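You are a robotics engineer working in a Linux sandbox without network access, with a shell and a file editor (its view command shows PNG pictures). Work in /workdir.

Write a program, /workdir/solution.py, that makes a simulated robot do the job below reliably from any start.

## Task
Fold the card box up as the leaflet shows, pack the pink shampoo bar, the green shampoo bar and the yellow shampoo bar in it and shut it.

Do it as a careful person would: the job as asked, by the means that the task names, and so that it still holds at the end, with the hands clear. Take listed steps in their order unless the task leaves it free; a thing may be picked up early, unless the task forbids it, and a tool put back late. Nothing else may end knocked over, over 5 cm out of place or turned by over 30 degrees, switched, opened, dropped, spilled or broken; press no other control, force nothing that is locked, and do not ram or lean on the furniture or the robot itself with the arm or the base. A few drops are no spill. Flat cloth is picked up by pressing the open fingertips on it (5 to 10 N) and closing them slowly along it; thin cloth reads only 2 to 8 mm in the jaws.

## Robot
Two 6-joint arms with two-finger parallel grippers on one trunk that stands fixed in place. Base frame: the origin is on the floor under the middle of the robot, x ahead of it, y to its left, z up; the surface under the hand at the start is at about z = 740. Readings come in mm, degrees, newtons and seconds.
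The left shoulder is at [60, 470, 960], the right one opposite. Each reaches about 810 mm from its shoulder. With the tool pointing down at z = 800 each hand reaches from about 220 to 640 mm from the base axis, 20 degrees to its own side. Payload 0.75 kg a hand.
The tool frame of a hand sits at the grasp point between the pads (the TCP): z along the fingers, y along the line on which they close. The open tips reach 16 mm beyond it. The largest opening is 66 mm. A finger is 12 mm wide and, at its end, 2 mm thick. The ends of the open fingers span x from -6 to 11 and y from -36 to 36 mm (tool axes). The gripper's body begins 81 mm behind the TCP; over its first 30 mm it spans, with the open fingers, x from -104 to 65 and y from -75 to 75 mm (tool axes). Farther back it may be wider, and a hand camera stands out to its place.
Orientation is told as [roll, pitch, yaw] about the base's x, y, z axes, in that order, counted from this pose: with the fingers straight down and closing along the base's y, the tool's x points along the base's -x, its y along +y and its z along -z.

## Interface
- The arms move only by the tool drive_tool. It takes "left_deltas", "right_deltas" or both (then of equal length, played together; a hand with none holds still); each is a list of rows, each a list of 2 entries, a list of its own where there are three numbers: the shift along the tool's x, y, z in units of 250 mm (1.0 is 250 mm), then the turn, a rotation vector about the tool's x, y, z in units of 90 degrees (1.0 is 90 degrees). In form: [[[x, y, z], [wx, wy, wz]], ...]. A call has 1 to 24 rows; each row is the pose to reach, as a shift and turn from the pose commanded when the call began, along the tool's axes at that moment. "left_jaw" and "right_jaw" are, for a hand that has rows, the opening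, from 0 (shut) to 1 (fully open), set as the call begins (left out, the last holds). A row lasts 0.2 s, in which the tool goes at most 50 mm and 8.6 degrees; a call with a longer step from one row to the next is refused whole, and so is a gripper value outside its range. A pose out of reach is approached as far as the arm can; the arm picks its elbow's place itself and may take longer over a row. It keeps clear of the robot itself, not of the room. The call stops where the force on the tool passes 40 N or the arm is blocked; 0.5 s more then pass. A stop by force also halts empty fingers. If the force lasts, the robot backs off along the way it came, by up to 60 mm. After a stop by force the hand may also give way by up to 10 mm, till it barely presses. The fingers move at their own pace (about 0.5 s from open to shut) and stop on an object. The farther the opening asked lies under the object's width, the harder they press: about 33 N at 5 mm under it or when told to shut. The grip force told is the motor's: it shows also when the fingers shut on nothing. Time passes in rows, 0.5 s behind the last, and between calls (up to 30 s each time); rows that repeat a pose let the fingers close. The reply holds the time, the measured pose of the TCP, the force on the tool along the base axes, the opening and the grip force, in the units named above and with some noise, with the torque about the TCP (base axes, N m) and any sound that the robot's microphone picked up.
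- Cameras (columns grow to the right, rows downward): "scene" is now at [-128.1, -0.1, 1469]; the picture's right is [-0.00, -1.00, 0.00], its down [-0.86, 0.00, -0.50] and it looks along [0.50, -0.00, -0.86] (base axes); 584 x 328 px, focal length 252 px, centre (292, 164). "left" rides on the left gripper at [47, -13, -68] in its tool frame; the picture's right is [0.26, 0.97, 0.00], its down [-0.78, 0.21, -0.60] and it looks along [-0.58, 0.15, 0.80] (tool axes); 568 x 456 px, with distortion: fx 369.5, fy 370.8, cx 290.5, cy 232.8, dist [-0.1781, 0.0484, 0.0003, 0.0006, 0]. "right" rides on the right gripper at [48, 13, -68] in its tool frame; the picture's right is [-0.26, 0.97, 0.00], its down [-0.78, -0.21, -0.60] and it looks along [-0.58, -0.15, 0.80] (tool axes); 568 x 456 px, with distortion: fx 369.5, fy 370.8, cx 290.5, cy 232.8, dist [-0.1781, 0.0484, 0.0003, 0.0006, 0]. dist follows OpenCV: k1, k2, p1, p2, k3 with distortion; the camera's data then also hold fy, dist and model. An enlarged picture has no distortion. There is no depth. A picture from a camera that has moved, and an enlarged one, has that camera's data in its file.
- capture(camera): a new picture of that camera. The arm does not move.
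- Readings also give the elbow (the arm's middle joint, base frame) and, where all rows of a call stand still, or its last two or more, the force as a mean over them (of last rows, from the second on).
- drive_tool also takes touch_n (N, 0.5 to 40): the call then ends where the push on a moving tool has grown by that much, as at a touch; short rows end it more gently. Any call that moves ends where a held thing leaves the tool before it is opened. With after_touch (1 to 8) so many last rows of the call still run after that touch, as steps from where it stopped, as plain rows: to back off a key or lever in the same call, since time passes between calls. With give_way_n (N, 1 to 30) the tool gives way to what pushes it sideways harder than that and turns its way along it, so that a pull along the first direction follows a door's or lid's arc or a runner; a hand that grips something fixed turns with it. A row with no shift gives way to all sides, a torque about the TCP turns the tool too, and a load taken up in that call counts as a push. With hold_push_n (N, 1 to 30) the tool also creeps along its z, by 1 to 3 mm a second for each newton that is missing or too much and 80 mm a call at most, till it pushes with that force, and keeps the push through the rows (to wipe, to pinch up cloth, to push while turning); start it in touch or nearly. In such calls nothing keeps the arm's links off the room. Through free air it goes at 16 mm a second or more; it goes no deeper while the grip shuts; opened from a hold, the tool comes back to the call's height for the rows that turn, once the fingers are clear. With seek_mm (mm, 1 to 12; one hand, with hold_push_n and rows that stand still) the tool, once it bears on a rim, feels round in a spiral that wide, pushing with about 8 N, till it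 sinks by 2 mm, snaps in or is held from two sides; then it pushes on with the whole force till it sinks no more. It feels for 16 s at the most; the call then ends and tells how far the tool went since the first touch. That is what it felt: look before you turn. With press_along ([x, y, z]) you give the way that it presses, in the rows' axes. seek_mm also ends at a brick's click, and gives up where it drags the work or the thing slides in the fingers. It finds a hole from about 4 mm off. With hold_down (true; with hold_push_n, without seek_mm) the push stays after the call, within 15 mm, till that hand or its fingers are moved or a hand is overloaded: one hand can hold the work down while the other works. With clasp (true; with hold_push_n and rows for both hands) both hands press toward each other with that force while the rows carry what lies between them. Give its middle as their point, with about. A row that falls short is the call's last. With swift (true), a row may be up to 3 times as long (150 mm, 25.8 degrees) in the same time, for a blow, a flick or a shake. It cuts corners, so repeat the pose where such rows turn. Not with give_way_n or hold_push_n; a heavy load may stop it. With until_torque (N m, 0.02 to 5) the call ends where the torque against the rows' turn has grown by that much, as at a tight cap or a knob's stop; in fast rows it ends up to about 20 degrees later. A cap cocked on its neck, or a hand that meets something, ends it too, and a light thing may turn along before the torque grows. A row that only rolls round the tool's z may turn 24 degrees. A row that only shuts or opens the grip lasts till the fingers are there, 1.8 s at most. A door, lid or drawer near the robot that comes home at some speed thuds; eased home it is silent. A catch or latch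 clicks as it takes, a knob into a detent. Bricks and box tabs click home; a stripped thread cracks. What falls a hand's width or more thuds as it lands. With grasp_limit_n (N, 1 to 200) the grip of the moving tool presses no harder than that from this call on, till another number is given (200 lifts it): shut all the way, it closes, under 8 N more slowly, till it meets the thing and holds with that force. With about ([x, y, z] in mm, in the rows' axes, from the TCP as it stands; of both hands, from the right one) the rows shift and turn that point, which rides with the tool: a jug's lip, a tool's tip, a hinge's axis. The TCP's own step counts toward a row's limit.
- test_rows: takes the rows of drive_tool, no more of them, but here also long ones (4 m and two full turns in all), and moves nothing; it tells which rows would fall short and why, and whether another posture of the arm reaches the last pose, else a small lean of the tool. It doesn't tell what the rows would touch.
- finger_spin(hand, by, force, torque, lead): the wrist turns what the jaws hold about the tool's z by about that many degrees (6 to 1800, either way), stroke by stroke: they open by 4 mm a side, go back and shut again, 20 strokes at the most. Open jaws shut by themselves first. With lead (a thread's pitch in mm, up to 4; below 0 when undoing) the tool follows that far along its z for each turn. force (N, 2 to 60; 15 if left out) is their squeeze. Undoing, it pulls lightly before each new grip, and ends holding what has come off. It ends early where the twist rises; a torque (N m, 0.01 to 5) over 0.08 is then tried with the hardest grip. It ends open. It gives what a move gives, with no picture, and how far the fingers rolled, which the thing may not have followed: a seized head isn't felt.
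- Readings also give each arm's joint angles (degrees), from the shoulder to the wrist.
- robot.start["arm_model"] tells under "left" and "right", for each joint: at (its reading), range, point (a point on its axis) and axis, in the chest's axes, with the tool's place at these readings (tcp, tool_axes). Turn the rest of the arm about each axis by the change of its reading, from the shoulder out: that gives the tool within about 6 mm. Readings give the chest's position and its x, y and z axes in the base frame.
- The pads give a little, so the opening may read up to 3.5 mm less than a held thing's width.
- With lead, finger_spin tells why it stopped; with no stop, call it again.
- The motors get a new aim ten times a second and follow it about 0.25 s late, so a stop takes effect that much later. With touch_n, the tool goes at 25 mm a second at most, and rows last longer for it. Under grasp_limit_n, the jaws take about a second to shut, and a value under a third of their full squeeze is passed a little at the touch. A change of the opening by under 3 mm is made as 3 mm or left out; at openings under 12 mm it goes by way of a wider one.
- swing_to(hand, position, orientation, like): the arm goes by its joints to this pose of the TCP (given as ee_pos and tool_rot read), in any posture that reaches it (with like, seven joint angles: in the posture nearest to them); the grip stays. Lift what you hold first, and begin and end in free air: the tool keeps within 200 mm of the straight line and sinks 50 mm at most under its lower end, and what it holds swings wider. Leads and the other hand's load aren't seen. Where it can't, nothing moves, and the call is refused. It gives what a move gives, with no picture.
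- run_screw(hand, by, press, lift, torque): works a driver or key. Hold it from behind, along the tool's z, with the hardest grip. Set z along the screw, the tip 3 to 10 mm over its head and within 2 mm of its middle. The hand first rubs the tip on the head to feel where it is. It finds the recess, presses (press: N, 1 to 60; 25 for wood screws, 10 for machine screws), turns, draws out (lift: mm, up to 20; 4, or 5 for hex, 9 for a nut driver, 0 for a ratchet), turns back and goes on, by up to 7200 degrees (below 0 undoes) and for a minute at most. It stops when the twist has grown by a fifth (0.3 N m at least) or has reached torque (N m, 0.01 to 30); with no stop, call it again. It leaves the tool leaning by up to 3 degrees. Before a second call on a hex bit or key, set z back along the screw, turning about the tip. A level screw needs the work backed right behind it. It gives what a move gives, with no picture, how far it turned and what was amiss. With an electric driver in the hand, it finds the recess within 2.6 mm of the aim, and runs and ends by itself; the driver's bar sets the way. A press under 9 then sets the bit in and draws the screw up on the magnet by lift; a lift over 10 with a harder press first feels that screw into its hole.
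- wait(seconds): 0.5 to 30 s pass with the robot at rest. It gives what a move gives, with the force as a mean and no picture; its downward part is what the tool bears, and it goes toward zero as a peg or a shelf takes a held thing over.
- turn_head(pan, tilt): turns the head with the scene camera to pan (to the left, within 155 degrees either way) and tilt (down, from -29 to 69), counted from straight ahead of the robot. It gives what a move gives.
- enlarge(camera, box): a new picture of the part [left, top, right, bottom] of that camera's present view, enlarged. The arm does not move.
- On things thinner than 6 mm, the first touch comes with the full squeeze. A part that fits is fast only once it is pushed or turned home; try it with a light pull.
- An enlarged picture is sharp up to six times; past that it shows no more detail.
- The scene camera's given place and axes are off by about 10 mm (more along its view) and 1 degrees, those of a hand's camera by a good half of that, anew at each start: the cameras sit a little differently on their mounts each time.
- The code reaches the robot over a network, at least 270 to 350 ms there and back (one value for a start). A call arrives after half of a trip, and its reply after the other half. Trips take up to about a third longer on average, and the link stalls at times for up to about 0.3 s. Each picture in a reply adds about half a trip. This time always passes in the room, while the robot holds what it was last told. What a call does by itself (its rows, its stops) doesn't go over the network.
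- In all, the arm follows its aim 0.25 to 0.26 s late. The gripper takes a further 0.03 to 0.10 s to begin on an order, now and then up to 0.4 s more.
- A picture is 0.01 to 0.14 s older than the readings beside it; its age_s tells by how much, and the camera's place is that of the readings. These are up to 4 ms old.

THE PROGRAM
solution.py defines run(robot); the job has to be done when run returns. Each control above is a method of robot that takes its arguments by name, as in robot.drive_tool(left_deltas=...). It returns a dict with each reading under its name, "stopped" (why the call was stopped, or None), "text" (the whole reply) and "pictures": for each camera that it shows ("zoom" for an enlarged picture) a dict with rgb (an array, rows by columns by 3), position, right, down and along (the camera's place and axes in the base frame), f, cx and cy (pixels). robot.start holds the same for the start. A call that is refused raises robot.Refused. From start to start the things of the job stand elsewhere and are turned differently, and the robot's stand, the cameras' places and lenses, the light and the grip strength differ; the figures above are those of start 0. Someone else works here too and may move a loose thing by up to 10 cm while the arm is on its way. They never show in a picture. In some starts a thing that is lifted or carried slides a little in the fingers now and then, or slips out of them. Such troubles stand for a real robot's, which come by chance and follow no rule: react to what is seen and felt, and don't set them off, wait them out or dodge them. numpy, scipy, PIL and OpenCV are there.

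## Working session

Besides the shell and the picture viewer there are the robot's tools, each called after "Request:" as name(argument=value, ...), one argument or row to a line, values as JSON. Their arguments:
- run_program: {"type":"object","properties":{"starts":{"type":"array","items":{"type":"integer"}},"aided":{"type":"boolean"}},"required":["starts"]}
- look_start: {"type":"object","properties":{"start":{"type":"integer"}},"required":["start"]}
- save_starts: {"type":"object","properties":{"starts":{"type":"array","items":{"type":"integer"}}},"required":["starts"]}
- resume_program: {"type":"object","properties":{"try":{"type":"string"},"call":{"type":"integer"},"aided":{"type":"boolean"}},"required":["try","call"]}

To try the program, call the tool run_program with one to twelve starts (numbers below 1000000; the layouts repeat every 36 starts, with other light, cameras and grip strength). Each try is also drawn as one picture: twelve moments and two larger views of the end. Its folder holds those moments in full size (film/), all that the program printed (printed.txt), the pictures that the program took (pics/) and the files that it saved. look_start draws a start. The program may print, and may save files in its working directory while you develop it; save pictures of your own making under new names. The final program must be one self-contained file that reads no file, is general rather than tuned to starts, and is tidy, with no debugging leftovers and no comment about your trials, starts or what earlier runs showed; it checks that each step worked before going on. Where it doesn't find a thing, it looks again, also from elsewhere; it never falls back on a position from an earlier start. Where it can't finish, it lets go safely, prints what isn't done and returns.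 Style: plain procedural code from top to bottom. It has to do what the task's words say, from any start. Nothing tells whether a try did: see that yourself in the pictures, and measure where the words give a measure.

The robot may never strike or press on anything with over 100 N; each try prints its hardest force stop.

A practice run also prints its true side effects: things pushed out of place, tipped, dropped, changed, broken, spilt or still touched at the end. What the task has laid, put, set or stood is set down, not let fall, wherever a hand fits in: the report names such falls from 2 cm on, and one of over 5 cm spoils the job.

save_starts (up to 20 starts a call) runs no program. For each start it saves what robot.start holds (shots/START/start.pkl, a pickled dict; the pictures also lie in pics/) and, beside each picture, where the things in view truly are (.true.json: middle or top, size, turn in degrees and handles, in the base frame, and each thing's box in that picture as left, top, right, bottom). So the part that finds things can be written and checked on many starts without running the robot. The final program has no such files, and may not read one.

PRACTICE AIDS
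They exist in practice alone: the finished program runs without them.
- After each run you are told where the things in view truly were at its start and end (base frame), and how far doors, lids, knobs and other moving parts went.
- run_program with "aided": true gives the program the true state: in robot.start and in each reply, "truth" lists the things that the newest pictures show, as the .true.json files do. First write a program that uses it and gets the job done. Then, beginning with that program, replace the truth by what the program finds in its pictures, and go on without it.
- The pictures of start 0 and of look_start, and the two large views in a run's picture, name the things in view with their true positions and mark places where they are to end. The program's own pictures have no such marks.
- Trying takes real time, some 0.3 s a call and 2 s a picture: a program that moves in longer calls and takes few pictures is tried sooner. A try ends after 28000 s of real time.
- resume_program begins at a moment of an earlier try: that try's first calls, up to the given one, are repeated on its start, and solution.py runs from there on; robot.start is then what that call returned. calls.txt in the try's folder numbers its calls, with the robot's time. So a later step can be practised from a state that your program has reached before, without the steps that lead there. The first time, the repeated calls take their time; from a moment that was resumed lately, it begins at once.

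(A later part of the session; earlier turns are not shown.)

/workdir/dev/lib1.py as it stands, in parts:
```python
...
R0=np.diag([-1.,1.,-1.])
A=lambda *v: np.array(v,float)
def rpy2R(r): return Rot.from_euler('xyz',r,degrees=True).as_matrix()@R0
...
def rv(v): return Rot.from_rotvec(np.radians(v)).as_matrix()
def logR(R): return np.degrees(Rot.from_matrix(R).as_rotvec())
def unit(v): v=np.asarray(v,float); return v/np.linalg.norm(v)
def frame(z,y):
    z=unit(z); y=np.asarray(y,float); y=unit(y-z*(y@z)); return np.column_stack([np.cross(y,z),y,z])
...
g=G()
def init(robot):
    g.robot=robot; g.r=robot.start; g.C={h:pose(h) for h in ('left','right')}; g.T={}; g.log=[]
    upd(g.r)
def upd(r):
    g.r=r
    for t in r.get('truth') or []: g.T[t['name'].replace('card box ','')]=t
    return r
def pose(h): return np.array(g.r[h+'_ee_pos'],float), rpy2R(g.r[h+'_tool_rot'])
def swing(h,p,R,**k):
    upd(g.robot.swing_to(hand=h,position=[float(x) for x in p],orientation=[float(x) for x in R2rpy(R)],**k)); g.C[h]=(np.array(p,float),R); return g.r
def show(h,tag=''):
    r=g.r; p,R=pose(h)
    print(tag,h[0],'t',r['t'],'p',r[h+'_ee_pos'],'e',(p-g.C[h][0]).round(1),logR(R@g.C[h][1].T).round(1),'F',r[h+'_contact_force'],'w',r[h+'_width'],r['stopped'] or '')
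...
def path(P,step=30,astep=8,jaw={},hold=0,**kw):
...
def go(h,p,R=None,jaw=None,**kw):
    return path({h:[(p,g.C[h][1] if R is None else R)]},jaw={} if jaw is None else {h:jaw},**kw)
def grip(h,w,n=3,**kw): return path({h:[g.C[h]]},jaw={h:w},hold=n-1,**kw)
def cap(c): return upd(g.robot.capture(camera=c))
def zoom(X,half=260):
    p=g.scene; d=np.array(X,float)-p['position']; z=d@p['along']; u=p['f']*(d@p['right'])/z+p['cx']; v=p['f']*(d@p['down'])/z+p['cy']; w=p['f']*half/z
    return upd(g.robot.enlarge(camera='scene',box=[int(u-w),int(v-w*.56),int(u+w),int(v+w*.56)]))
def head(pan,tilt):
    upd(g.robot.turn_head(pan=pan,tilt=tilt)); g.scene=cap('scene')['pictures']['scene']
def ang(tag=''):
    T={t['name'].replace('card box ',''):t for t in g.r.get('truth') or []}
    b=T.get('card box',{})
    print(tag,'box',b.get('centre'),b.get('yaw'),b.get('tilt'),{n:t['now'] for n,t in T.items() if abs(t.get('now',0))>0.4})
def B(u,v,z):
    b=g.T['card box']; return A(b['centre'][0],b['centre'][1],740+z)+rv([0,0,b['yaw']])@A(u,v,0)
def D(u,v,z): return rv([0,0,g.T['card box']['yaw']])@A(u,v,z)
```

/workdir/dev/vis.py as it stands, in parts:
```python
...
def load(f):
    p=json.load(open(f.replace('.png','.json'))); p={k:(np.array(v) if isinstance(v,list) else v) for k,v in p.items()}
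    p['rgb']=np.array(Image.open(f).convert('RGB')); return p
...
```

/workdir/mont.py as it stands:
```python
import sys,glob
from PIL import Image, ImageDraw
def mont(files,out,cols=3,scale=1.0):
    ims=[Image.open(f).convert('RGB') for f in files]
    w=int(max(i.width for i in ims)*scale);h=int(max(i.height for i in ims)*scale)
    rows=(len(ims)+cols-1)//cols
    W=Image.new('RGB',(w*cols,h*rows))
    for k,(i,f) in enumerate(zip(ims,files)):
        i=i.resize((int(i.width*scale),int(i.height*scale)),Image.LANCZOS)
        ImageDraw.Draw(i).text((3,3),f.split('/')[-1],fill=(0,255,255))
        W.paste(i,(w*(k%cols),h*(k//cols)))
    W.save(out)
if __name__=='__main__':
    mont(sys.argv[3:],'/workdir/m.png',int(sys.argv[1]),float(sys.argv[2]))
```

```bash
cd /workdir && head -45 runs/007_start1/printed.txt | cut -c1-330; python3 mont.py 3 0.9 $(ls runs/007_start1/pics/*right.png | grep -v /000)
```

```text
 r t 5.5 p [327.6, -558.0, 794.4] e [-2.4  2.  -5.6] [0.2 1.3 0.1] F [5.3, -1.3, -3.3] w 66.0 
dict_keys([])
 r t 7.0 p [327.8, -557.7, 772.7] e [-2.2  2.3 -2.3] [0.2 0.4 0.1] F [-1.2, 0.5, 2.3] w 0.0 
dict_keys([])
772 r t 8.2 p [327.3, -557.6, 770.3] e [-2.7  2.4 -1.7] [0.2 0.5 0.1] F [-0.6, -0.6, 2.8] w 0.0 
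769 r t 9.2 p [327.3, -557.6, 767.3] e [-2.7  2.4 -1.7] [0.3 0.6 0.1] F [-2.1, 0.9, 2.3] w 0.0 
766 r t 10.3 p [327.3, -557.9, 764.6] e [-2.7  2.1 -1.4] [0.2 0.6 0.1] F [-0.4, 0.6, 2.9] w 0.0 
763 r t 11.4 p [327.2, -557.9, 761.3] e [-2.8  2.1 -1.7] [0.3 0.6 0.1] F [-0.4, 1.0, 3.6] w 0.0 
760 r t 12.4 p [327.4, -558.0, 758.6] e [-2.6  2.  -1.4] [0.2 0.6 0.1] F [-0.7, 0.2, 2.9] w 0.0 
757 r t 13.5 p [327.2, -557.9, 756.0] e [-2.8  2.1 -1. ] [0.2 0.6 0.2] F [-0.8, 0.9, 5.4] w 0.0 
754 r t 14.6 p [327.4, -558.1, 755.6] e [-2.6  1.9  1.6] [0.2 0.6 0.2] F [-4.9, 2.3, 19.0] w 0.0 
751 r t 15.6 p [327.5, -558.4, 755.6] e [-2.5  1.6  4.6] [0.2 0.5 0.2] F [-8.1, 2.9, 30.1] w 0.0 
STOP stopped in row 1 (right hand): the force on the tool passed its limit at 40 N (the readings are from after the stop); the commanded pose is now the measured one
748 r t 16.9 p [328.1, -556.5, 756.2] e [0. 0. 0.] [0. 0. 0.] F [1.3, 1.6, 3.1] w 0.0 stopped in row 1 (right hand): the force on the tool passed its limit at 40 N (the readings are from after the stop); the commanded pose is now the measured one
STOP stopped in row 1 (right hand): the force on the tool passed its limit at 42 N (the readings are from after the stop); the commanded pose is now the measured one
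745 r t 18.3 p [328.1, -556.7, 756.1] e [0. 0. 0.] [0. 0. 0.] F [1.4, 0.2, 5.3] w 0.0 stopped in row 1 (right hand): the force on the tool passed its limit at 42 N (the readings are from after the stop); the commanded pose is now the measured one
STOP stopped in row 1 (right hand): the force on the tool passed its limit at 48 N (the readings are from after the stop); the commanded pose is now the measured one
742 r t 19.6 p [328.1, -556.8, 756.0] e [0. 0. 0.] [0. 0. 0.] F [-0.7, 0.6, 5.9] w 0.0 stopped in row 1 (right hand): the force on the tool passed its limit at 48 N (the readings are from after the stop); the commanded pose is now the measured one
STOP stopped in row 1 (right hand): the force on the tool passed its limit at 60 N (the readings are from after the stop); the commanded pose is now the measured one
739 r t 20.9 p [328.1, -556.7, 756.1] e [0. 0. 0.] [0. 0. 0.] F [0.4, 0.2, 5.3] w 0.0 stopped in row 1 (right hand): the force on the tool passed its limit at 60 N (the readings are from after the stop); the commanded pose is now the measured one
STOP stopped in row 1 (right hand): the force on the tool passed its limit at 51 N (the readings are from after the stop); the commanded pose is now the measured one
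742 r t 22.2 p [328.1, -556.8, 756.0] e [0. 0. 0.] [0. 0. 0.] F [0.2, 0.7, 8.5] w 0.0 stopped in row 1 (right hand): the force on the tool passed its limit at 51 N (the readings are from after the stop); the commanded pose is now the measured one
STOP stopped in row 1 (right hand): the force on the tool passed its limit at 43 N (the readings are from after the stop); the commanded pose is now the measured one
746 r t 23.6 p [328.1, -556.8, 756.0] e [0. 0. 0.] [0. 0. 0.] F [0.8, 0.7, 4.2] w 0.0 stopped in row 1 (right hand): the force on the tool passed its limit at 43 N (the readings are from after the stop); the commanded pose is now the measured one
750 r t 24.6 p [328.3, -557.0, 755.7] e [-1.7  3.   5.7] [-0.1 -0.1  0. ] F [-10.8, 4.0, 25.9] w 0.0 
754 r t 25.7 p [328.2, -556.9, 755.8] e [-1.8  3.1  1.8] [ 0.  -0.1 -0. ] F [-7.1, 6.1, 15.9] w 0.0 
758 r t 26.8 p [328.1, -556.8, 756.1] e [-1.9  3.2 -1.9] [-0.   0.1  0. ] F [-3.9, 3.3, 4.5] w 0.0 
762 r t 27.8 p [326.4, -557.7, 756.5] e [-3.6  2.3 -5.5] [ 0.1  0.5 -0.2] F [0.4, 1.3, -5.0] w 0.0 
766 r t 28.9 p [326.0, -557.5, 760.0] e [-4.   2.5 -6. ] [ 0.2  0.6 -0.1] F [-0.3, 0.4, -5.4] w 0.0 
770 r t 29.9 p [326.5, -557.8, 764.3] e [-3.5  2.2 -5.7] [ 0.1  0.5 -0.1] F [0.0, -0.2, -4.3] w 0.0 
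774 r t 31.0 p [326.5, -557.8, 768.8] e [-3.5  2.2 -5.2] [ 0.1  0.5 -0.1] F [1.0, 0.4, -5.5] w 0.0 
778 r t 32.1 p [327.0, -558.1, 772.9] e [-3.   1.9 -5.1] [ 0.1  0.4 -0.1] F [-0.1, 0.1, -5.2] w 0.0 
 r t 33.1 p [325.7, -557.7, 784.5] e [-4.3  2.3 -5.5] [ 0.2  0.6 -0. ] F [0.0, 1.1, -5.2] w 0.0 
t: 34.6
left_ee_pos: [377.4, 299.4, 970.9]
left_tool_rot: [0.6, 1.4, 0.2]
left_contact_force: [-0.1, 0.2, -0.4]
left_wrist_torque: [0.02, -0.04, 0.02]
left_width: 66.0
left_finger_force: 0.0
left_joint angles: [28.2, 3.6, 0.0, 102.9, 0.2, 75.1, 28.3]
left_elbow: [129.0, 432.9, 1256.1]
right_ee_pos: [326.2, -558.0, 782.5]
right_tool_rot: [0.7, 0.8, 0.7]
right_contact_force: [0.8, -0.5, -3.8]
```

View /workdir/m.png

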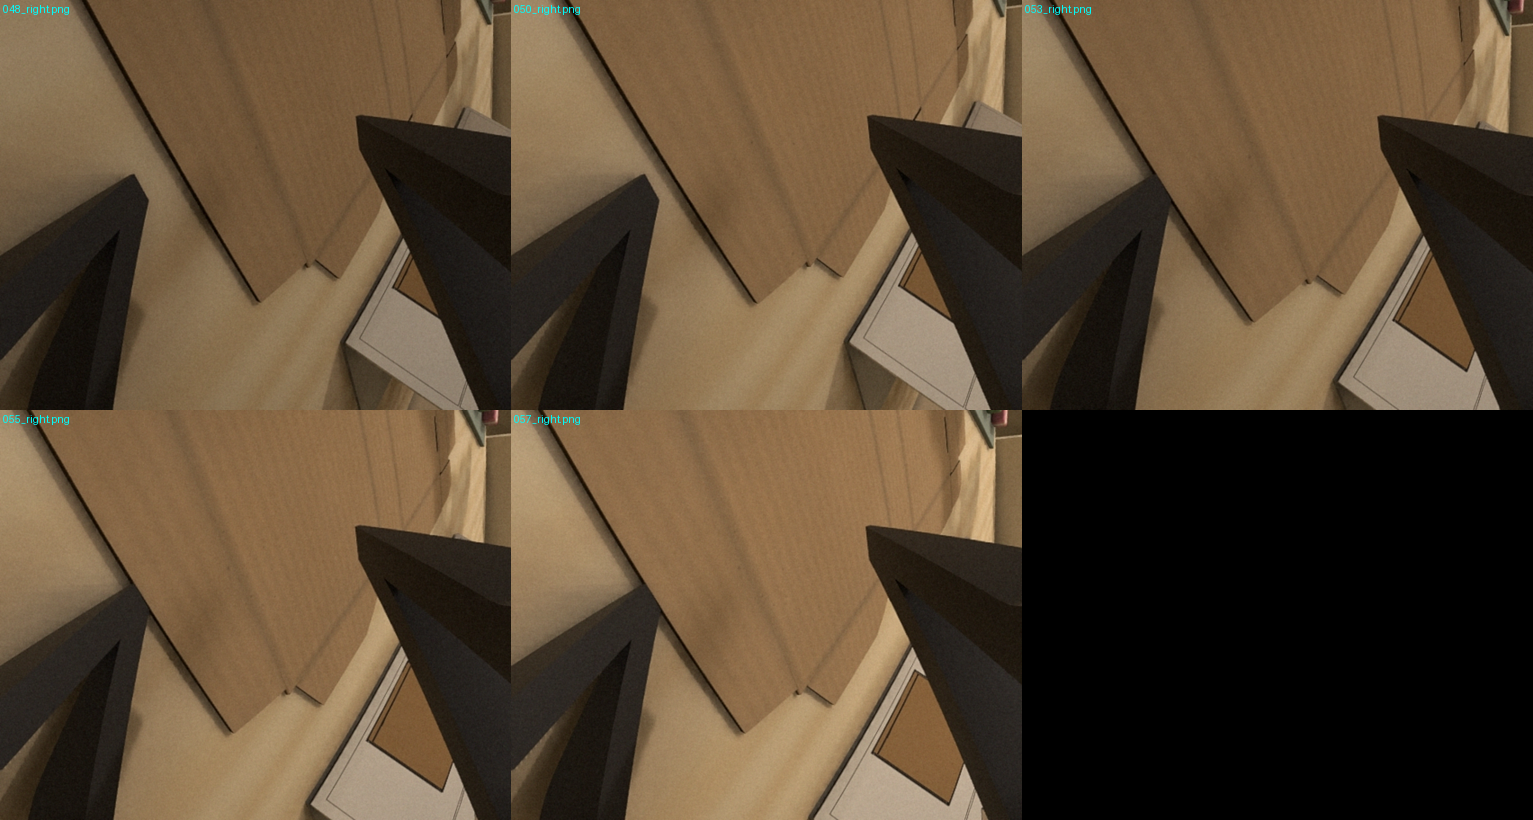

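```bash
cd /workdir
cat >> dev/lib1.py <<'E'
def touch(h,d,dist,n=3,step=5):
    p,R=g.C[h]; d=unit(d); e=pose(h)[0]-p; k=int(np.ceil(dist/step))
    upd(g.robot.drive_tool(**{h+'_deltas':[[(R.T@d*dist*i/k/250).tolist(),[0,0,0]] for i in range(1,k+1)]},touch_n=n))
    s=g.r['stopped']
    if s and 'now the measured' in s: g.C[h]=pose(h)
    elif s: g.C[h]=(p+d*((pose(h)[0]-p)@d),R)
    else: g.C[h]=(p+d*dist,R)
    if s: g.r['stopped']='touch'
    return s
def lean(d,t,ysign=1):
    "tool pointing down and along horizontal d by t deg; y (times ysign) in that plane, pointing up/ahead"
    d=unit(d); t=np.radians(t); up=A(0,0,1)
    return frame(d*np.sin(t)-up*np.cos(t),ysign*(d*np.cos(t)+up*np.sin(t)))
E
cat > dev/e4.py <<'E'
def run(robot):
    init(robot)
    head(0,52)
    L,h='left','right'
    swing(h,[380,-380,950],R0)
    R=lean(A(.5,-.85,0),30,-1)
    swing(L,B(0,0,60),R); grip(L,0); show(L)
    touch(L,[0,0,-1],70); show(L)
    go(L,g.C[L][0]+A(0,0,-2)); show(L)
    R=lean(D(0,-1,0),50); tip=A(0,-34,16)
    swing(h,B(0,300,30)-R@tip,R); show(h)
    touch(h,[0,0,-1],50); show(h)
    go(h,g.C[h][0]+A(0,0,0.5)); show(h)
    for k in range(5):
        go(h,g.C[h][0]+D(0,-5,0),step=5); show(h); cap(h); ang()
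    for k in range(4):
        go(h,g.C[h][0]+D(0,-1,4),step=5); show(h); cap(h); ang()
    zoom(B(0,100,0))
E
cat dev/lib1.py dev/e4.py > solution.py
```

```text
(no output)
```

Request:
run_program(
  starts=[8],
  aided=true,
)

```text
start 8: the program ran to its end; ended at 32 s after 29 calls; force stops 0; side effects: bar box is still touched; picture: runs/008_start8/film.png
truly, at the start (base frame, mm): card box middle [400.0, 9.0, 741.0], turned 172.0 degrees; shampoo bar middle [300.0, 353.0, 759.0], turned -102.0 degrees; card box inside top [400.0, 7.0, 743.0], turned 172.0 degrees; shampoo bar middle [386.0, 325.0, 759.0], turned -116.0 degrees; shampoo bar middle [471.0, 297.0, 759.0], turned -105.0 degrees; card box right side middle [282.0, 26.0, 741.0], turned to 0.0 degrees (shut 90.0, open 0.0); card box right back ear middle [269.0, -66.0, 741.0], turned to 0.0 degrees (shut 90.0, open 0.0); card box right front ear middle [297.0, 122.0, 741.0], turned to -0.0 degrees (shut 90.0, open 0.0); drying board middle [386.0, 325.0, 744.0], turned -108.0 degrees; card box back wall middle [387.0, -84.0, 741.0], turned to -0.0 degrees (shut 90.0, open 0.0); card box front wall middle [414.0, 102.0, 741.0], turned to -0.0 degrees (shut 90.0, open 0.0); card box right lid wing middle [265.0, -159.0, 741.0], turned to 0.0 degrees (shut 90.0, open 0.0); card box wall top middle [418.0, 128.0, 741.0], turned to -0.0 degrees (shut 90.0, open 0.0); card box inner wall middle [422.0, 153.0, 741.0], turned to 0.0 degrees (shut 90.0, open 0.0); card box lid middle [374.0, -172.0, 741.0], turned to 0.0 degrees (shut 90.0, open 0.0); card box left side middle [518.0, -8.0, 741.0], turned to 0.0 degrees (shut 90.0, open 0.0)
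truly, at the end (base frame, mm): card box middle [401.0, 8.0, 741.0], turned 172.0 degrees; shampoo bar middle [300.0, 353.0, 759.0], turned -102.0 degrees; card box inside top [401.0, 6.0, 743.0], turned 172.0 degrees; shampoo bar middle [386.0, 325.0, 759.0], turned -116.0 degrees; shampoo bar middle [471.0, 297.0, 759.0], turned -105.0 degrees; card box lid flap middle [362.0, -257.0, 741.0], turned to -0.0 degrees (shut 90.0, open 0.0); card box front wall middle [415.0, 101.0, 741.0], turned to 0.0 degrees (shut 90.0, open 0.0); card box back wall middle [387.0, -85.0, 741.0], turned to 0.0 degrees (shut 90.0, open 0.0); card box lid middle [374.0, -173.0, 741.0], turned to -0.0 degrees (shut 90.0, open 0.0); card box wall top middle [419.0, 127.0, 741.0], turned to -0.0 degrees (shut 90.0, open 0.0); card box right side middle [283.0, 25.0, 742.0], turned to 0.0 degrees (shut 90.0, open 0.0); card box left side middle [519.0, -9.0, 742.0], turned to 0.0 degrees (shut 90.0, open 0.0); card box inner wall middle [422.0, 152.0, 741.0], turned to -0.0 degrees (shut 90.0, open 0.0); card box left lid wing middle [482.0, -192.0, 741.0], turned to 0.0 degrees (shut 90.0, open 0.0); card box right front ear middle [297.0, 121.0, 742.0], turned to -0.0 degrees (shut 90.0, open 0.0); card box right back ear middle [270.0, -67.0, 742.0], turned to 0.0 degrees (shut 90.0, open 0.0)
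truly, parts that move: card box right side turns from 90 (shut) to 0 (open) degrees: 0 at the start, 0 to 0 on the way, 0 at the end; card box right back ear turns from 90 (shut) to 0 (open) degrees: 0 at the start, 0 to 0 on the way, 0 at the end; card box right front ear turns from 90 (shut) to 0 (open) degrees: -0 at the start, -0 to -0 on the way, -0 at the end; card box back wall turns from 90 (shut) to 0 (open) degrees: -0 at the start, -0 to -0 on the way, 0 at the end; card box front wall turns from 90 (shut) to 0 (open) degrees: -0 at the start, -0 to -0 on the way, 0 at the end; card box right lid wing turns from 90 (shut) to 0 (open) degrees: 0 at the start, 0 to 0 on the way, 0 at the end; card box wall top turns from 90 (shut) to 0 (open) degrees: -0 at the start, -0 to -0 on the way, -0 at the end; card box inner wall turns from 90 (shut) to 0 (open) degrees: 0 at the start, 0 to 0 on the way, -0 at the end
 l t 8.3 p [397.3, 16.2, 789.4] e [ -2.7   7.2 -10.6] [1.5 0.8 0.1] F [-5.4, 7.0, 1.3] w 0.0 
 l t 11.1 p [397.5, 14.6, 754.9] e [-2.5  5.6  0. ] [0.8 0.4 0.2] F [-0.1, 0.0, 0.8] w 0.0 touch
 l t 12.1 p [397.4, 14.7, 755.0] e [-2.6  5.7  2.1] [0.8 0.6 0.3] F [0.7, -1.2, 0.4] w 0.0 
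 r t 14.8 p [359.7, -278.0, 805.2] e [-0.9  1.6 -1.1] [-0.2  0.4  0.5] F [1.5, -0.2, 3.4] w 66.0 
 r t 16.6 p [355.6, -278.9, 787.4] e [-5.   0.7  0. ] [-0.3  1.4  0.4] F [2.5, 0.3, -7.1] w 66.0 touch
 r t 17.7 p [354.9, -279.2, 787.7] e [-5.7  0.4 -0.2] [-0.4  1.6  0.5] F [0.3, 1.0, -5.9] w 66.0 
 r t 18.7 p [355.1, -277.6, 787.6] e [-6.2 -3.  -0.3] [-0.5  1.7  0.2] F [-0.3, -1.4, -4.1] w 66.0 
 box [401.0, 8.0, 742.0] 172.0 0 {}
 r t 20.2 p [355.0, -272.9, 788.0] e [-7.  -3.2  0.1] [-0.5  1.7  0.2] F [-1.5, -1.7, -3.6] w 66.0 
 box [401.0, 8.0, 742.0] 172.0 0 {}
 r t 21.7 p [356.6, -268.3, 788.7] e [-6.1 -3.6  0.8] [-0.5  1.5  0.2] F [-2.8, -1.3, -2.2] w 66.0 
 box [401.0, 8.0, 742.0] 172.0 0 {}
 r t 23.3 p [357.0, -263.2, 789.0] e [-6.4 -3.4  1.1] [-0.5  1.5  0.2] F [-3.2, -2.1, -1.4] w 66.0 
 box [401.0, 8.0, 741.0] 172.0 0 {}
 r t 24.9 p [357.9, -258.1, 789.5] e [-6.2 -3.3  1.6] [-0.5  1.3  0.2] F [-2.7, -2.1, 0.4] w 66.0 
 box [401.0, 8.0, 741.0] 172.0 0 {}
 r t 26.4 p [357.6, -257.0, 790.2] e [-6.6 -3.2 -1.7] [-0.5  1.9 -0.1] F [-1.3, -1.5, -5.5] w 66.0 
 box [401.0, 8.0, 741.0] 172.0 0 {}
 r t 27.9 p [357.9, -256.2, 793.9] e [-6.4 -3.4 -2. ] [-0.5  1.9 -0.1] F [-0.6, -0.7, -5.3] w 66.0 
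 box [401.0, 8.0, 741.0] 172.0 0 {}
 r t 29.4 p [358.4, -255.2, 797.8] e [-6.1 -3.4 -2.1] [-0.5  1.9 -0.1] F [-0.4, -1.6, -5.0] w 66.0 
 box [401.0, 8.0, 741.0] 172.0 0 {}
 r t 30.9 p [359.0, -254.0, 802.7] e [-5.6 -3.1 -1.2] [-0.6  1.8 -0.1] F [-0.4, -1.4, -5.5] w 66.0 
 box [401.0, 8.0, 741.0] 172.0 0 {}
```

```bash
cd /workdir && python3 - <<'E'
s=open('dev/lib1.py').read()
s+='''
import pickle
def log(tag):
    g.log.append(dict(tag=tag,C=dict(g.C),r={k:v for k,v in g.r.items() if k not in('text',)}))
def dump(): pickle.dump(g.log,open('log.pkl','wb'))
'''
open('dev/lib1.py','w').write(s)
E
cat > dev/e5.py <<'E'
def run(robot):
    init(robot)
    rng=np.random.default_rng(0)
    try:
      for h,s in (('right',-1),('left',1)):
        o='left' if h=='right' else 'right'
        swing(o,[350,-s*480,1000],R0)
        for k in range(22):
            p=A(rng.uniform(260,470),s*rng.uniform(-60,330),rng.uniform(850,900))
            out=unit((p-A(60,s*470,0))*A(1,1,0))
            d=rv([0,0,rng.uniform(-100,100)])@out
            t=rng.uniform(0,50)
            ax=np.cross(A(0,0,-1),d)
            R=rv(unit(ax)*t)@rv([0,0,np.degrees(np.arctan2(out[1],out[0]))+rng.uniform(-100,100)])@R0
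            try: swing(h,p,R)
            except robot.Refused as e: print(str(e)[:100]); continue
            log((h,'swing'))
            for j in range(4):
                go(h,p+unit(rng.normal(size=3))*15,rv(unit(rng.normal(size=3))*4)@R); log((h,'go'))
            if k%5==0:
                upd(robot.wait(seconds=1)); log((h,'wait'))
    finally: dump()
E
cat dev/lib1.py dev/e5.py > solution.py
```

```text
(no output)
```

Request:
run_program(
  starts=[1],
)

```text
start 1: the program ran to its end; ended at 313 s after 227 calls; force stops 0; side effects: none; picture: runs/009_start1/film.png
truly, at the start (base frame, mm): card box middle [337.0, -182.0, 741.0], turned 177.0 degrees; shampoo bar middle [459.0, 251.0, 759.0], turned 154.0 degrees; card box inside top [337.0, -184.0, 743.0], turned 177.0 degrees; shampoo bar middle [411.0, 175.0, 759.0], turned 140.0 degrees; shampoo bar middle [363.0, 98.0, 759.0], turned 151.0 degrees; card box left side middle [456.0, -188.0, 741.0], turned to 0.0 degrees (shut 90.0, open 0.0); card box back wall middle [333.0, -276.0, 741.0], turned to -0.0 degrees (shut 90.0, open 0.0); card box left back ear middle [452.0, -281.0, 741.0], turned to 0.0 degrees (shut 90.0, open 0.0); drying board middle [411.0, 175.0, 744.0], turned 148.0 degrees; box leaflet middle [628.0, -239.0, 873.0], turned -97.0 degrees; card box front wall middle [341.0, -88.0, 741.0], turned to -0.0 degrees (shut 90.0, open 0.0); card box left front ear middle [460.0, -91.0, 741.0], turned to -0.0 degrees (shut 90.0, open 0.0); card box lid middle [329.0, -365.0, 741.0], turned to 0.0 degrees (shut 90.0, open 0.0); card box left lid wing middle [437.0, -373.0, 741.0], turned to 0.0 degrees (shut 90.0, open 0.0); card box wall top middle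 [343.0, -62.0, 741.0], turned to -0.0 degrees (shut 90.0, open 0.0); card box right side middle [218.0, -177.0, 741.0], turned to 0.0 degrees (shut 90.0, open 0.0)
truly, at the end (base frame, mm): card box middle [337.0, -182.0, 741.0], turned 177.0 degrees; shampoo bar middle [459.0, 251.0, 759.0], turned 154.0 degrees; card box inside top [337.0, -184.0, 743.0], turned 177.0 degrees; shampoo bar middle [411.0, 175.0, 759.0], turned 140.0 degrees; shampoo bar middle [363.0, 98.0, 759.0], turned 151.0 degrees; card box inner wall middle [344.0, -37.0, 741.0], turned to 0.0 degrees (shut 90.0, open 0.0); card box wall top middle [343.0, -62.0, 741.0], turned to -0.0 degrees (shut 90.0, open 0.0); card box front wall middle [341.0, -88.0, 741.0], turned to -0.0 degrees (shut 90.0, open 0.0); card box left front ear middle [460.0, -91.0, 741.0], turned to -0.0 degrees (shut 90.0, open 0.0); card box right front ear middle [223.0, -80.0, 741.0], turned to -0.0 degrees (shut 90.0, open 0.0); card box left side middle [456.0, -188.0, 741.0], turned to 0.0 degrees (shut 90.0, open 0.0); drying board middle [411.0, 175.0, 744.0], turned 148.0 degrees; card box lid flap middle [325.0, -450.0, 741.0], turned to 0.0 degrees (shut 90.0, open 0.0); card box right side middle [218.0, -177.0, 741.0], turned to 0.0 degrees (shut 90.0, open 0.0); card box lid middle [329.0, -365.0, 741.0], turned to 0.0 degrees (shut 90.0, open 0.0); card box back wall middle [333.0, -276.0, 741.0], turned to -0.0 degrees (shut 90.0, open 0.0)
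truly, parts that move: card box left side turns from 90 (shut) to 0 (open) degrees: 0 at the start, 0 to 0 on the way, 0 at the end; card box back wall turns from 90 (shut) to 0 (open) degrees: -0 at the start, -0 to -0 on the way, -0 at the end; card box left back ear turns from 90 (shut) to 0 (open) degrees: 0 at the start, 0 to 0 on the way, 0 at the end; card box front wall turns from 90 (shut) to 0 (open) degrees: -0 at the start, -0 to -0 on the way, -0 at the end; card box left front ear turns from 90 (shut) to 0 (open) degrees: -0 at the start, -0 to -0 on the way, -0 at the end; card box lid turns from 90 (shut) to 0 (open) degrees: 0 at the start, 0 to 0 on the way, 0 at the end; card box left lid wing turns from 90 (shut) to 0 (open) degrees: 0 at the start, 0 to 0 on the way, 0 at the end; card box wall top turns from 90 (shut) to 0 (open) degrees: -0 at the start, -0 to -0 on the way, -0 at the end
it found no way there; nothing moved
```

```bash
cd /workdir && cat > dev/kin.py <<'E'
import numpy as np
from scipy.spatial.transform import Rotation as Rot
def _rot(a,t):
    a=np.asarray(a,float); K=np.array([[0,-a[2],a[1]],[a[2],0,-a[0]],[-a[1],a[0],0]]); return np.eye(3)+np.sin(t)*K+(1-np.cos(t))*K@K
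def fk(h,q):
    "q in rad(6). returns p,R,points,axes"
    s=1 if h=='left' else -1
    ax=[[0,0,-s],[0,1,0],[0,1,0],[-s,0,0],[0,1,0],[-s,0,0]]
    off=[[60,470*s,960],[0,0,0],[59.55,0,300],None,[300,0,0],[0,0,0]]
    R=np.eye(3); p=np.zeros(3); P=[];Z=[]
    for i in range(6):
        if off[i] is not None: p=p+R@np.array(off[i],float)
        P.append(p); Z.append(R@np.array(ax[i],float))
        R=R@_rot(ax[i],q[i]-(np.pi/2 if i==2 else 0))
    return p+R@np.array([199.7,0,0]),R@np.array([[0,0,1.],[0,1,0],[-1,0,0]]),np.array(P),np.array(Z)
def jac(h,q):
    p,R,P,Z=fk(h,q); return np.vstack([np.cross(Z,p-P).T,Z.T])
def ik(h,p,R,q):
    q=np.array(q,float)
    for _ in range(30):
        a,Ra,P,Z=fk(h,q); e=np.r_[p-a,200*Rot.from_matrix(R@Ra.T).as_rotvec()]
        J=np.vstack([np.cross(Z,a-P).T,200*Z.T]); q+=np.linalg.solve(J.T@J+1*np.eye(6),J.T@e)
        if np.abs(e).max()<1e-3: break
    return q
E
cat > t.py <<'E'
import sys,pickle; sys.path.insert(0,'dev')
from kin import *; from lib1 import *
np.set_printoptions(precision=2,suppress=True,linewidth=200)
L=pickle.load(open('runs/009_start1/log.pkl','rb'))
for l in L[::25]:
    h=l['tag'][0]; r=l['r']; q=np.radians(np.delete(r[h+'_joint angles'],2))
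    p,R,P,Z=fk(h,q); print(h,p-r[h+'_ee_pos'],logR(R@rpy2R(r[h+'_tool_rot']).T))
E
python3 t.py
```

```text
right [ 0.05 -0.02  0.61] [-0.04 -0.06  0.12]
right [ 0.08 -0.15 -0.06] [-0.09  0.07  0.09]
right [-0.14 -0.1   0.55] [ 0.02 -0.03  0.11]
right [0.25 0.17 0.26] [ 0.05  0.03 -0.03]
right [ 0.26 -0.19  0.39] [-0.04 -0.07  0.02]
left [-0.17  0.13 -0.48] [ 0.13 -0.   -0.06]
left [-0.19  0.37 -0.14] [0.08 0.14 0.06]
left [ 0.17 -0.33  0.42] [-0.07  0.1   0.02]
left [-0.56 -0.21 -0.25] [-0.04  0.04 -0.15]
```

```bash
cd /workdir && cat > t.py <<'E'
import sys,pickle; sys.path.insert(0,'dev')
from kin import *; from lib1 import *
np.set_printoptions(precision=2,suppress=True,linewidth=200)
L=pickle.load(open('runs/009_start1/log.pkl','rb'))
for H in ('right','left'):
    rows=[]; prev=None
    for l in L:
        h=l['tag'][0]; r=l['r']
        if h!=H: continue
        q0=np.radians(np.delete(r[h+'_joint angles'],2))
        q=ik(h,np.array(r[h+'_ee_pos']),rpy2R(r[h+'_tool_rot']),q0); qc=ik(h,*l['C'][h],q)
        p,R,P,Z=fk(h,q); J=jac(h,q); J[:3]/=1000
        tau=J.T@np.r_[r[h+'_contact_force'],r[h+'_wrist_torque']]
        # gravity levers: elbow, wrist, hand(tcp), hand x offset
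        pts=[(P[2],2),(P[4],3),(p-R[:,2]*100,6),(p-R[:,2]*100-R[:,0]*100,6)]
        G=np.array([[ (np.cross(x-P[j],[0,0,-1])@Z[j])/1000 if j<n else 0 for x,n in pts] for j in range(6)])
        dq=qc-prev if prev is not None else 0*q; prev=qc
        rows.append((l['tag'][1],np.degrees(q-qc),np.degrees(dq),tau,G,np.degrees(q)))
    for j in range(6):
        S=[x for x in rows if x[0]!='wait' and abs(x[2][j])>1.5 and np.abs(x[1]).max()<6]
        y=np.array([x[1][j] for x in S]); X=np.array([np.r_[np.sign(x[2][j]),1,x[4][j]] for x in S])
        c=np.linalg.lstsq(X,y,rcond=1e-6)[0]; t=np.array([x[3][j] for x in S]); c2=np.linalg.lstsq(X,t,rcond=1e-6)[0]
        X3=np.c_[y,X[:,1:]]; c3=np.linalg.lstsq(X3,t,rcond=1e-6)[0]
        print(H,j,len(S),'e:',c,'res %.2f'%(y-X@c).std(),'| tau',c2,'res %.2f'%(t-X@c2).std(),'| tau~e',c3,'res %.2f'%(t-X3@c3).std())
    for x in rows[:17]: print(x[0],x[1],x[2],x[3])
E
python3 t.py
```

```text
right 0 55 e: [-0.2  -0.01  0.    0.    0.    0.  ] res 0.15 | tau [-0.18  0.11  0.    0.    0.    0.  ] res 0.63 | tau~e [0.76 0.11 0.   0.   0.   0.  ] res 0.62
right 1 81 e: [-0.8   0.72  3.12 -0.34 -0.02 -0.16] res 0.25 | tau [ 0.03 -1.07 -1.94 -2.15  5.79  0.05] res 0.69 | tau~e [-0.06 -1.03 -1.83 -2.18  5.83  0.04] res 0.69
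right 2 88 e: [-0.69 -0.53  0.   -0.58  5.95 -1.  ] res 0.39 | tau [-2.27  0.59  0.   -3.52  3.05 -1.42] res 0.69 | tau~e [  2.53   1.13  -0.     1.71 -13.71   2.07] res 1.25
right 3 88 e: [-0.34  0.02 -0.    0.    2.49  0.41] res 0.35 | tau [ 0.12 -0.   -0.    0.    2.41 -0.9 ] res 0.22 | tau~e [-0.16  0.    0.    0.    2.43 -0.8 ] res 0.24
right 4 92 e: [-0.32 -0.04  0.    0.    0.27  0.26] res 0.28 | tau [ 1.02 -0.02 -0.    0.    5.08 -0.43] res 1.35 | tau~e [-2.5  -0.15  0.    0.    3.83  0.43] res 1.32
right 5 89 e: [-0.35 -0.04  0.    0.   -0.   -1.44] res 0.38 | tau [-0.05 -0.01  0.    0.   -0.   -0.31] res 0.04 | tau~e [ 0.05 -0.    0.    0.   -0.   -0.14] res 0.06
swing [-0.07  0.48  1.11  0.52 -0.34  0.51] [ 0.  0.  0. -0.  0. -0.] [-1.77  1.1   2.97  0.45  2.59  0.07]
go [-0.22  0.61  0.93  0.67 -0.07 -0.06] [  0.14   7.3  -11.55  -3.28   5.68  -3.74] [-1.83  0.75  2.58  0.3   2.95  0.05]
go [-0.03  2.53 -0.65  0.13  0.44 -0.51] [ 1.75 -5.68 11.49  1.1  -2.96  6.66] [ 2.19  0.38 -2.67 -0.15 -3.35 -0.07]
go [ 0.25  2.31  0.71 -0.11  0.48  0.14] [-1.72 -0.93 -1.46  1.92 -5.57 -1.58] [ 0.12  1.97  0.8   0.42 -0.26  0.04]
go [ 0.34  0.34  1.17  0.65 -0.35  0.21] [-0.31  4.01 -4.21 -3.04  5.41 -3.68] [-1.83  1.13  2.85  0.46  2.72  0.08]
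wait [ 0.24  0.54  0.86  0.56 -0.22  0.14] [-0.  0. -0.  0.  0. -0.] [-1.42  0.45  2.04  0.33  2.16  0.02]
swing [ 0.13  1.95  0.    0.03  0.29 -0.76] [-24.97 -31.04  48.67  70.52 -48.07  78.46] [-0.06  0.5  -2.28  0.21 -1.52 -0.08]
go [ 0.05  2.08 -0.26 -0.45  0.2   0.57] [ 0.06 -3.17  3.84  3.22 -2.05 -5.63] [-0.03  0.58 -2.13  0.31 -1.41  0.01]
go [ 0.27  0.26  1.5  -0.14 -0.59  0.01] [ -1.11   7.13 -11.55  -3.67   9.27   4.56] [ 0.35  0.33  2.25 -0.3   1.45 -0.06]
go [-0.4   1.08  1.01  0.57 -0.1  -0.93] [ 1.76 -0.63  0.16 -5.32 -1.54  5.3 ] [ 0.17  0.95  1.08 -0.14  0.49 -0.06]
go [-0.21  2.09 -0.27 -0.27  0.46 -0.06] [  1.36  -6.73  13.2    7.08 -12.47  -3.97] [-0.43  0.48 -2.21  0.23 -1.48  0.04]
swing [-0.1   0.39  1.26  0.16 -0.33  0.37] [ 14.21   7.9  -16.19 -24.86  11.65 -51.12] [-0.03  1.02  3.2  -0.03  1.88  0.1 ]
go [-0.33  0.51  1.2   0.17 -0.42 -0.25] [ 0.23  4.1  -8.93 -2.67  8.03  0.7 ] [-0.34  0.45  2.72 -0.18  1.9  -0.06]
go [-0.08  2.05  0.2  -0.01 -0.1   0.4 ] [-0.22 -4.12  5.93 -0.59 -3.31 -1.19] [-0.64  0.05 -2.85 -0.03 -2.09  0.12]
go [-0.07  0.35  1.21  0.1   0.34 -0.36] [ 2.    2.66 -2.3  -1.02 -1.44  8.  ] [-0.52  0.61  2.68 -0.19  1.83 -0.03]
go [ 0.25  1.99  0.01 -0.3   0.45  0.27] [ -0.76  -4.62   8.17   5.41  -6.61 -10.19] [ 0.31  0.28 -2.56  0.18 -1.82  0.02]
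swing [ 0.23  1.14 -0.12 -0.1  -0.07  0.37] [-19.07 -36.54  43.83   1.79  10.45 -62.65] [ 0.12 -0.45 -2.1   0.32 -1.19  0.05]
left 0 55 e: [-0.32  0.03  0.    0.    0.    0.  ] res 0.13 | tau [-0.14 -0.07  0.    0.    0.    0.  ] res 0.44 | tau~e [ 0.34 -0.08  0.    0.    0.    0.  ] res 0.45
left 1 77 e: [-0.68  0.03  1.75 -2.6   5.23 -1.08] res 0.20 | tau [-0.09  0.06  1.43  2.74 -5.81  3.  ] res 0.56 | tau~e [ 0.06  0.07  0.91  2.91 -6.08  3.14] res 0.57
left 2 87 e: [-0.5  -0.16 -0.    3.44 -2.71  1.57] res 0.24 | tau [-1.98 -0.11  0.   -4.6   6.11 -0.85] res 0.64 | tau~e [  3.26   0.02  -0.   -12.3   12.57  -5.45] res 1.00
left 3 81 e: [-0.4   0.    0.    0.    6.65  0.16] res 0.50 | tau [ 0.06 -0.03  0.    0.    0.45  0.19] res 0.21 | tau~e [-0.05 -0.03 -0.    0.    0.7   0.17] res 0.22
left 4 87 e: [-0.24  0.05 -0.    0.    1.93 -0.22] res 0.24 | tau [ 0.87  0.07 -0.    0.   10.65 -0.74] res 1.06 | tau~e [-1.79  0.16 -0.    0.   10.5  -1.42] res 1.22
left 5 86 e: [-0.42  0.02  0.    0.   -0.    0.2 ] res 0.46 | tau [-0.05 -0.    0.    0.    0.   -0.11] res 0.04 | tau~e [ 0.05 -0.    0.    0.    0.   -0.18] res 0.06
swing [-0.33  0.25 -0.06 -0.75  0.23  0.71] [ 0.  0.  0.  0.  0. -0.] [-0.41 -1.11 -1.15  0.25 -0.15  0.03]
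go [-0.42  1.01 -0.22  0.25  0.42 -0.35] [ 0.28 -0.7   2.06 -2.44 -4.14  1.48] [-0.51  0.   -1.    0.15 -0.54  0.  ]
go [-0.23  0.24  0.79 -0.14 -0.23 -0.25] [ 3.05  2.69 -4.67 -3.31  2.    6.45] [ 0.58  0.34  2.09 -0.39  0.94 -0.05]
go [ 0.22  0.42 -0.08 -0.46 -0.51  0.06] [ -5.55   1.41   2.51   9.58   4.61 -12.05] [-0.23 -1.22 -1.37  0.38 -0.19  0.01]
go [-0.38  1.69  0.76  0.48  0.06 -0.75] [ 3.46 -3.89 -3.29 -9.56 -0.91 14.9 ] [-0.09  1.78  1.21 -0.44 -0.11 -0.07]
swing [-0.43  1.42 -0.14 -2.07  0.66  1.9 ] [ 20.77  -5.13   7.75   6.59 -36.28   0.61] [-0.33  1.54 -0.43 -0.   -0.28 -0.01]
go [ 0.27  1.28 -0.15 -2.11 -0.08  1.89] [ -3.12  -1.24   2.67  18.19   3.35 -17.19] [-0.09  0.   -2.39  0.17 -0.5   0.  ]
go [-0.47  1.3   1.08  3.46  0.07 -3.26] [  4.57  -0.14  -2.36 -33.68  -0.93  30.72] [ 0.01  1.53  1.33 -0.09  0.31 -0.02]
go [ 0.27  0.41  0.13  0.12  0.14 -0.56] [ -4.84   1.88   0.87  28.19   2.89 -28.68] [-0.05 -1.34 -1.17  0.13 -0.13  0.03]
go [-0.52  0.5   0.81  0.33 -0.03 -0.1 ] [  7.13   0.27  -4.98 -58.13  -2.88  64.95] [-0.19  0.24  2.24 -0.09  0.9  -0.05]
swing [-0.3   0.43  1.03  0.06  0.02  0.28] [  7.28  33.51 -60.2  -14.81  56.64 -89.13] [-0.68  0.99  3.07  0.01  2.17  0.1 ]
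go [ 0.11  2.2  -0.04 -0.36  0.21  0.33] [-0.43 -4.78  6.65  2.29 -4.83 -3.06] [ 0.08 -0.22 -2.71 -0.07 -2.07  0.01]
go [-0.36  0.38  0.61  0.41 -0.2  -0.5 ] [ 1.6   3.05 -0.1  -5.44 -2.69  4.65] [-0.89 -0.42  0.12 -0.23  0.26 -0.01]
go [-0.31  0.61  0.89 -0.17 -0.03  0.36] [-0.01  3.97 -8.64  2.88  9.36 -3.87] [-0.67  0.59  2.78 -0.15  2.14  0.06]
go [ 0.4   2.28 -0.15 -0.3   0.46 -0.03] [-1.27 -2.45  4.33  4.24 -5.54  0.34] [ 0.26 -0.08 -3.13 -0.07 -2.51 -0.09]
swing [ 0.36  1.68 -0.08 -0.89  0.27  0.21] [ -0.01 -22.54  44.86  50.15 -33.93  62.42] [ 0.05  0.91 -1.38  0.06 -0.74 -0.14]
go [ 0.15  1.39  0.22  1.    0.45 -1.16] [ 0.11 -2.29  2.4  -6.09 -2.66  6.59] [-0.23  1.08 -1.14  0.11 -0.72 -0.01]
```

```bash
cd /workdir && cat > t.py <<'E'
import sys,pickle; sys.path.insert(0,'dev')
from kin import *; from lib1 import *
np.set_printoptions(precision=2,suppress=True,linewidth=200)
L=pickle.load(open('runs/009_start1/log.pkl','rb'))
rows=[]; prev=None;ph=None
for l in L:
    h=l['tag'][0]; r=l['r']
    if h!=ph: prev=None; ph=h
    q0=np.radians(np.delete(r[h+'_joint angles'],2))
    q=ik(h,np.array(r[h+'_ee_pos']),rpy2R(r[h+'_tool_rot']),q0); qc=ik(h,*l['C'][h],q)
    p,R,P,Z=fk(h,q)
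    lev=lambda x,j:(np.cross(x-P[j],[0,0,-1])@Z[j])/1000
    hand=p-R[:,2]*110-R[:,0]*15
    G=np.array([lev(P[2],1)*0.9+lev(P[4],1)*0.45+lev(hand,1)*0.65 if j==1 else (lev(P[4],2)*0.45+lev(hand,2)*0.65 if j==2 else lev(hand,j)*0.65) for j in range(6)])*9.81
    dq=qc-prev if prev is not None else 0*q; prev=qc
    rows.append((l['tag'][1],np.degrees(q-qc),np.degrees(dq),h,G,np.degrees(q),np.array(r[h+'_ee_pos'])-l['C'][h][0],jac(h,q)))
C=[]
for j in range(6):
    S=[x for x in rows if x[0]=='go' and abs(x[2][j])>2 and abs(x[5][4])>25]
    y=np.array([x[1][j] for x in S]); X=np.array([[np.sign(x[2][j]),x[4][j],x[2][j]] for x in S])
    c=np.linalg.lstsq(X,y,rcond=1e-6)[0]; C.append(c)
    print(j,len(S),c,'%.3f'%c[2],'res %.2f'%(y-X@c).std(),'G',X[:,1].mean().round(2),X[:,1].std().round(2))
C=np.array(C)
E=[]
for x in rows:
    if x[0]=='go':
        e=C[:,0]*np.clip(x[2]/1.0,-1,1)+C[:,1]*x[4]+C[:,2]*np.clip(x[2],-10,10)
        E.append(x[6]-x[7][:3]@np.radians(e))
print(np.mean(E,0),np.std(E,0),np.std([x[6] for x in rows],0))
for a,b in zip(rows,rows[1:]):
    if b[0]=='wait': print(a[1],b[1],a[6],b[6])
E
python3 t.py
```

```text
0 39 [-0.15  0.   -0.03] -0.027 res 0.15 G 0.0 0.0
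1 98 [-0.67  0.16 -0.03] -0.032 res 0.25 G 6.35 1.61
2 116 [-0.33  0.2  -0.05] -0.054 res 0.30 G 2.79 0.39
3 103 [-0.1   0.89 -0.05] -0.049 res 0.23 G -0.0 0.18
4 115 [-0.11  0.08 -0.04] -0.040 res 0.24 G 0.04 0.16
5 111 [-0.19  0.   -0.03] -0.030 res 0.28 G 0.01 0.03
[ 0.33  0.09 -0.06] [1.32 1.21 1.91] [2.21 3.79 5.39]
[ 0.34  0.34  1.17  0.65 -0.35  0.21] [ 0.24  0.54  0.86  0.56 -0.22  0.14] [-5.91 -1.28 -9.85] [ -4.81  -1.58 -10.05]
[-0.25  2.63 -0.85  0.14  1.03 -0.26] [-0.21  2.39 -0.3  -0.02  0.45 -0.19] [ -1.18  -4.08 -20.55] [ -1.18  -4.48 -21.05]
[-0.28  0.9   1.33  0.15 -0.68 -0.37] [-0.26  0.97  0.65  0.06  0.   -0.24] [ -2.86  -4.39 -13.8 ] [ -2.16  -3.89 -11.1 ]
[ 0.05  2.06  0.09 -0.5  -0.19  0.2 ] [ 0.02  1.94  0.42 -0.31 -0.18  0.01] [ -3.72  -2.86 -20.17] [ -4.72  -3.26 -20.07]
[ 0.25  0.6   0.89 -0.96  0.05  0.77] [ 0.16  0.6   0.72  0.31  0.18 -0.01] [ -4.31  -4.92 -10.01] [-4.81 -4.12 -9.61]
[-0.47  0.34  0.55  1.11  0.25 -1.18] [-0.42  0.39  0.58  0.57 -0.06 -0.76] [-1.75  7.56 -6.97] [-1.45  6.16 -6.97]
[ 0.3   0.36 -0.09 -0.16  0.13 -0.25] [ 0.32  0.41  0.   -0.04  0.08 -0.19] [-1.65 -0.78 -2.29] [-2.35 -0.78 -3.09]
[ 0.24  1.36  0.   -0.27  0.14 -0.11] [ 0.2   1.28  0.13 -0.24  0.08 -0.1 ] [-3.51  0.79 -7.14] [-3.81  1.09 -7.14]
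[-0.27 -0.12  0.71  0.54 -0.43 -0.29] [-0.18  0.31  0.58  0.1  -0.31  0.1 ] [-2.02  5.3  -2.58] [-1.22  4.4  -3.18]
```

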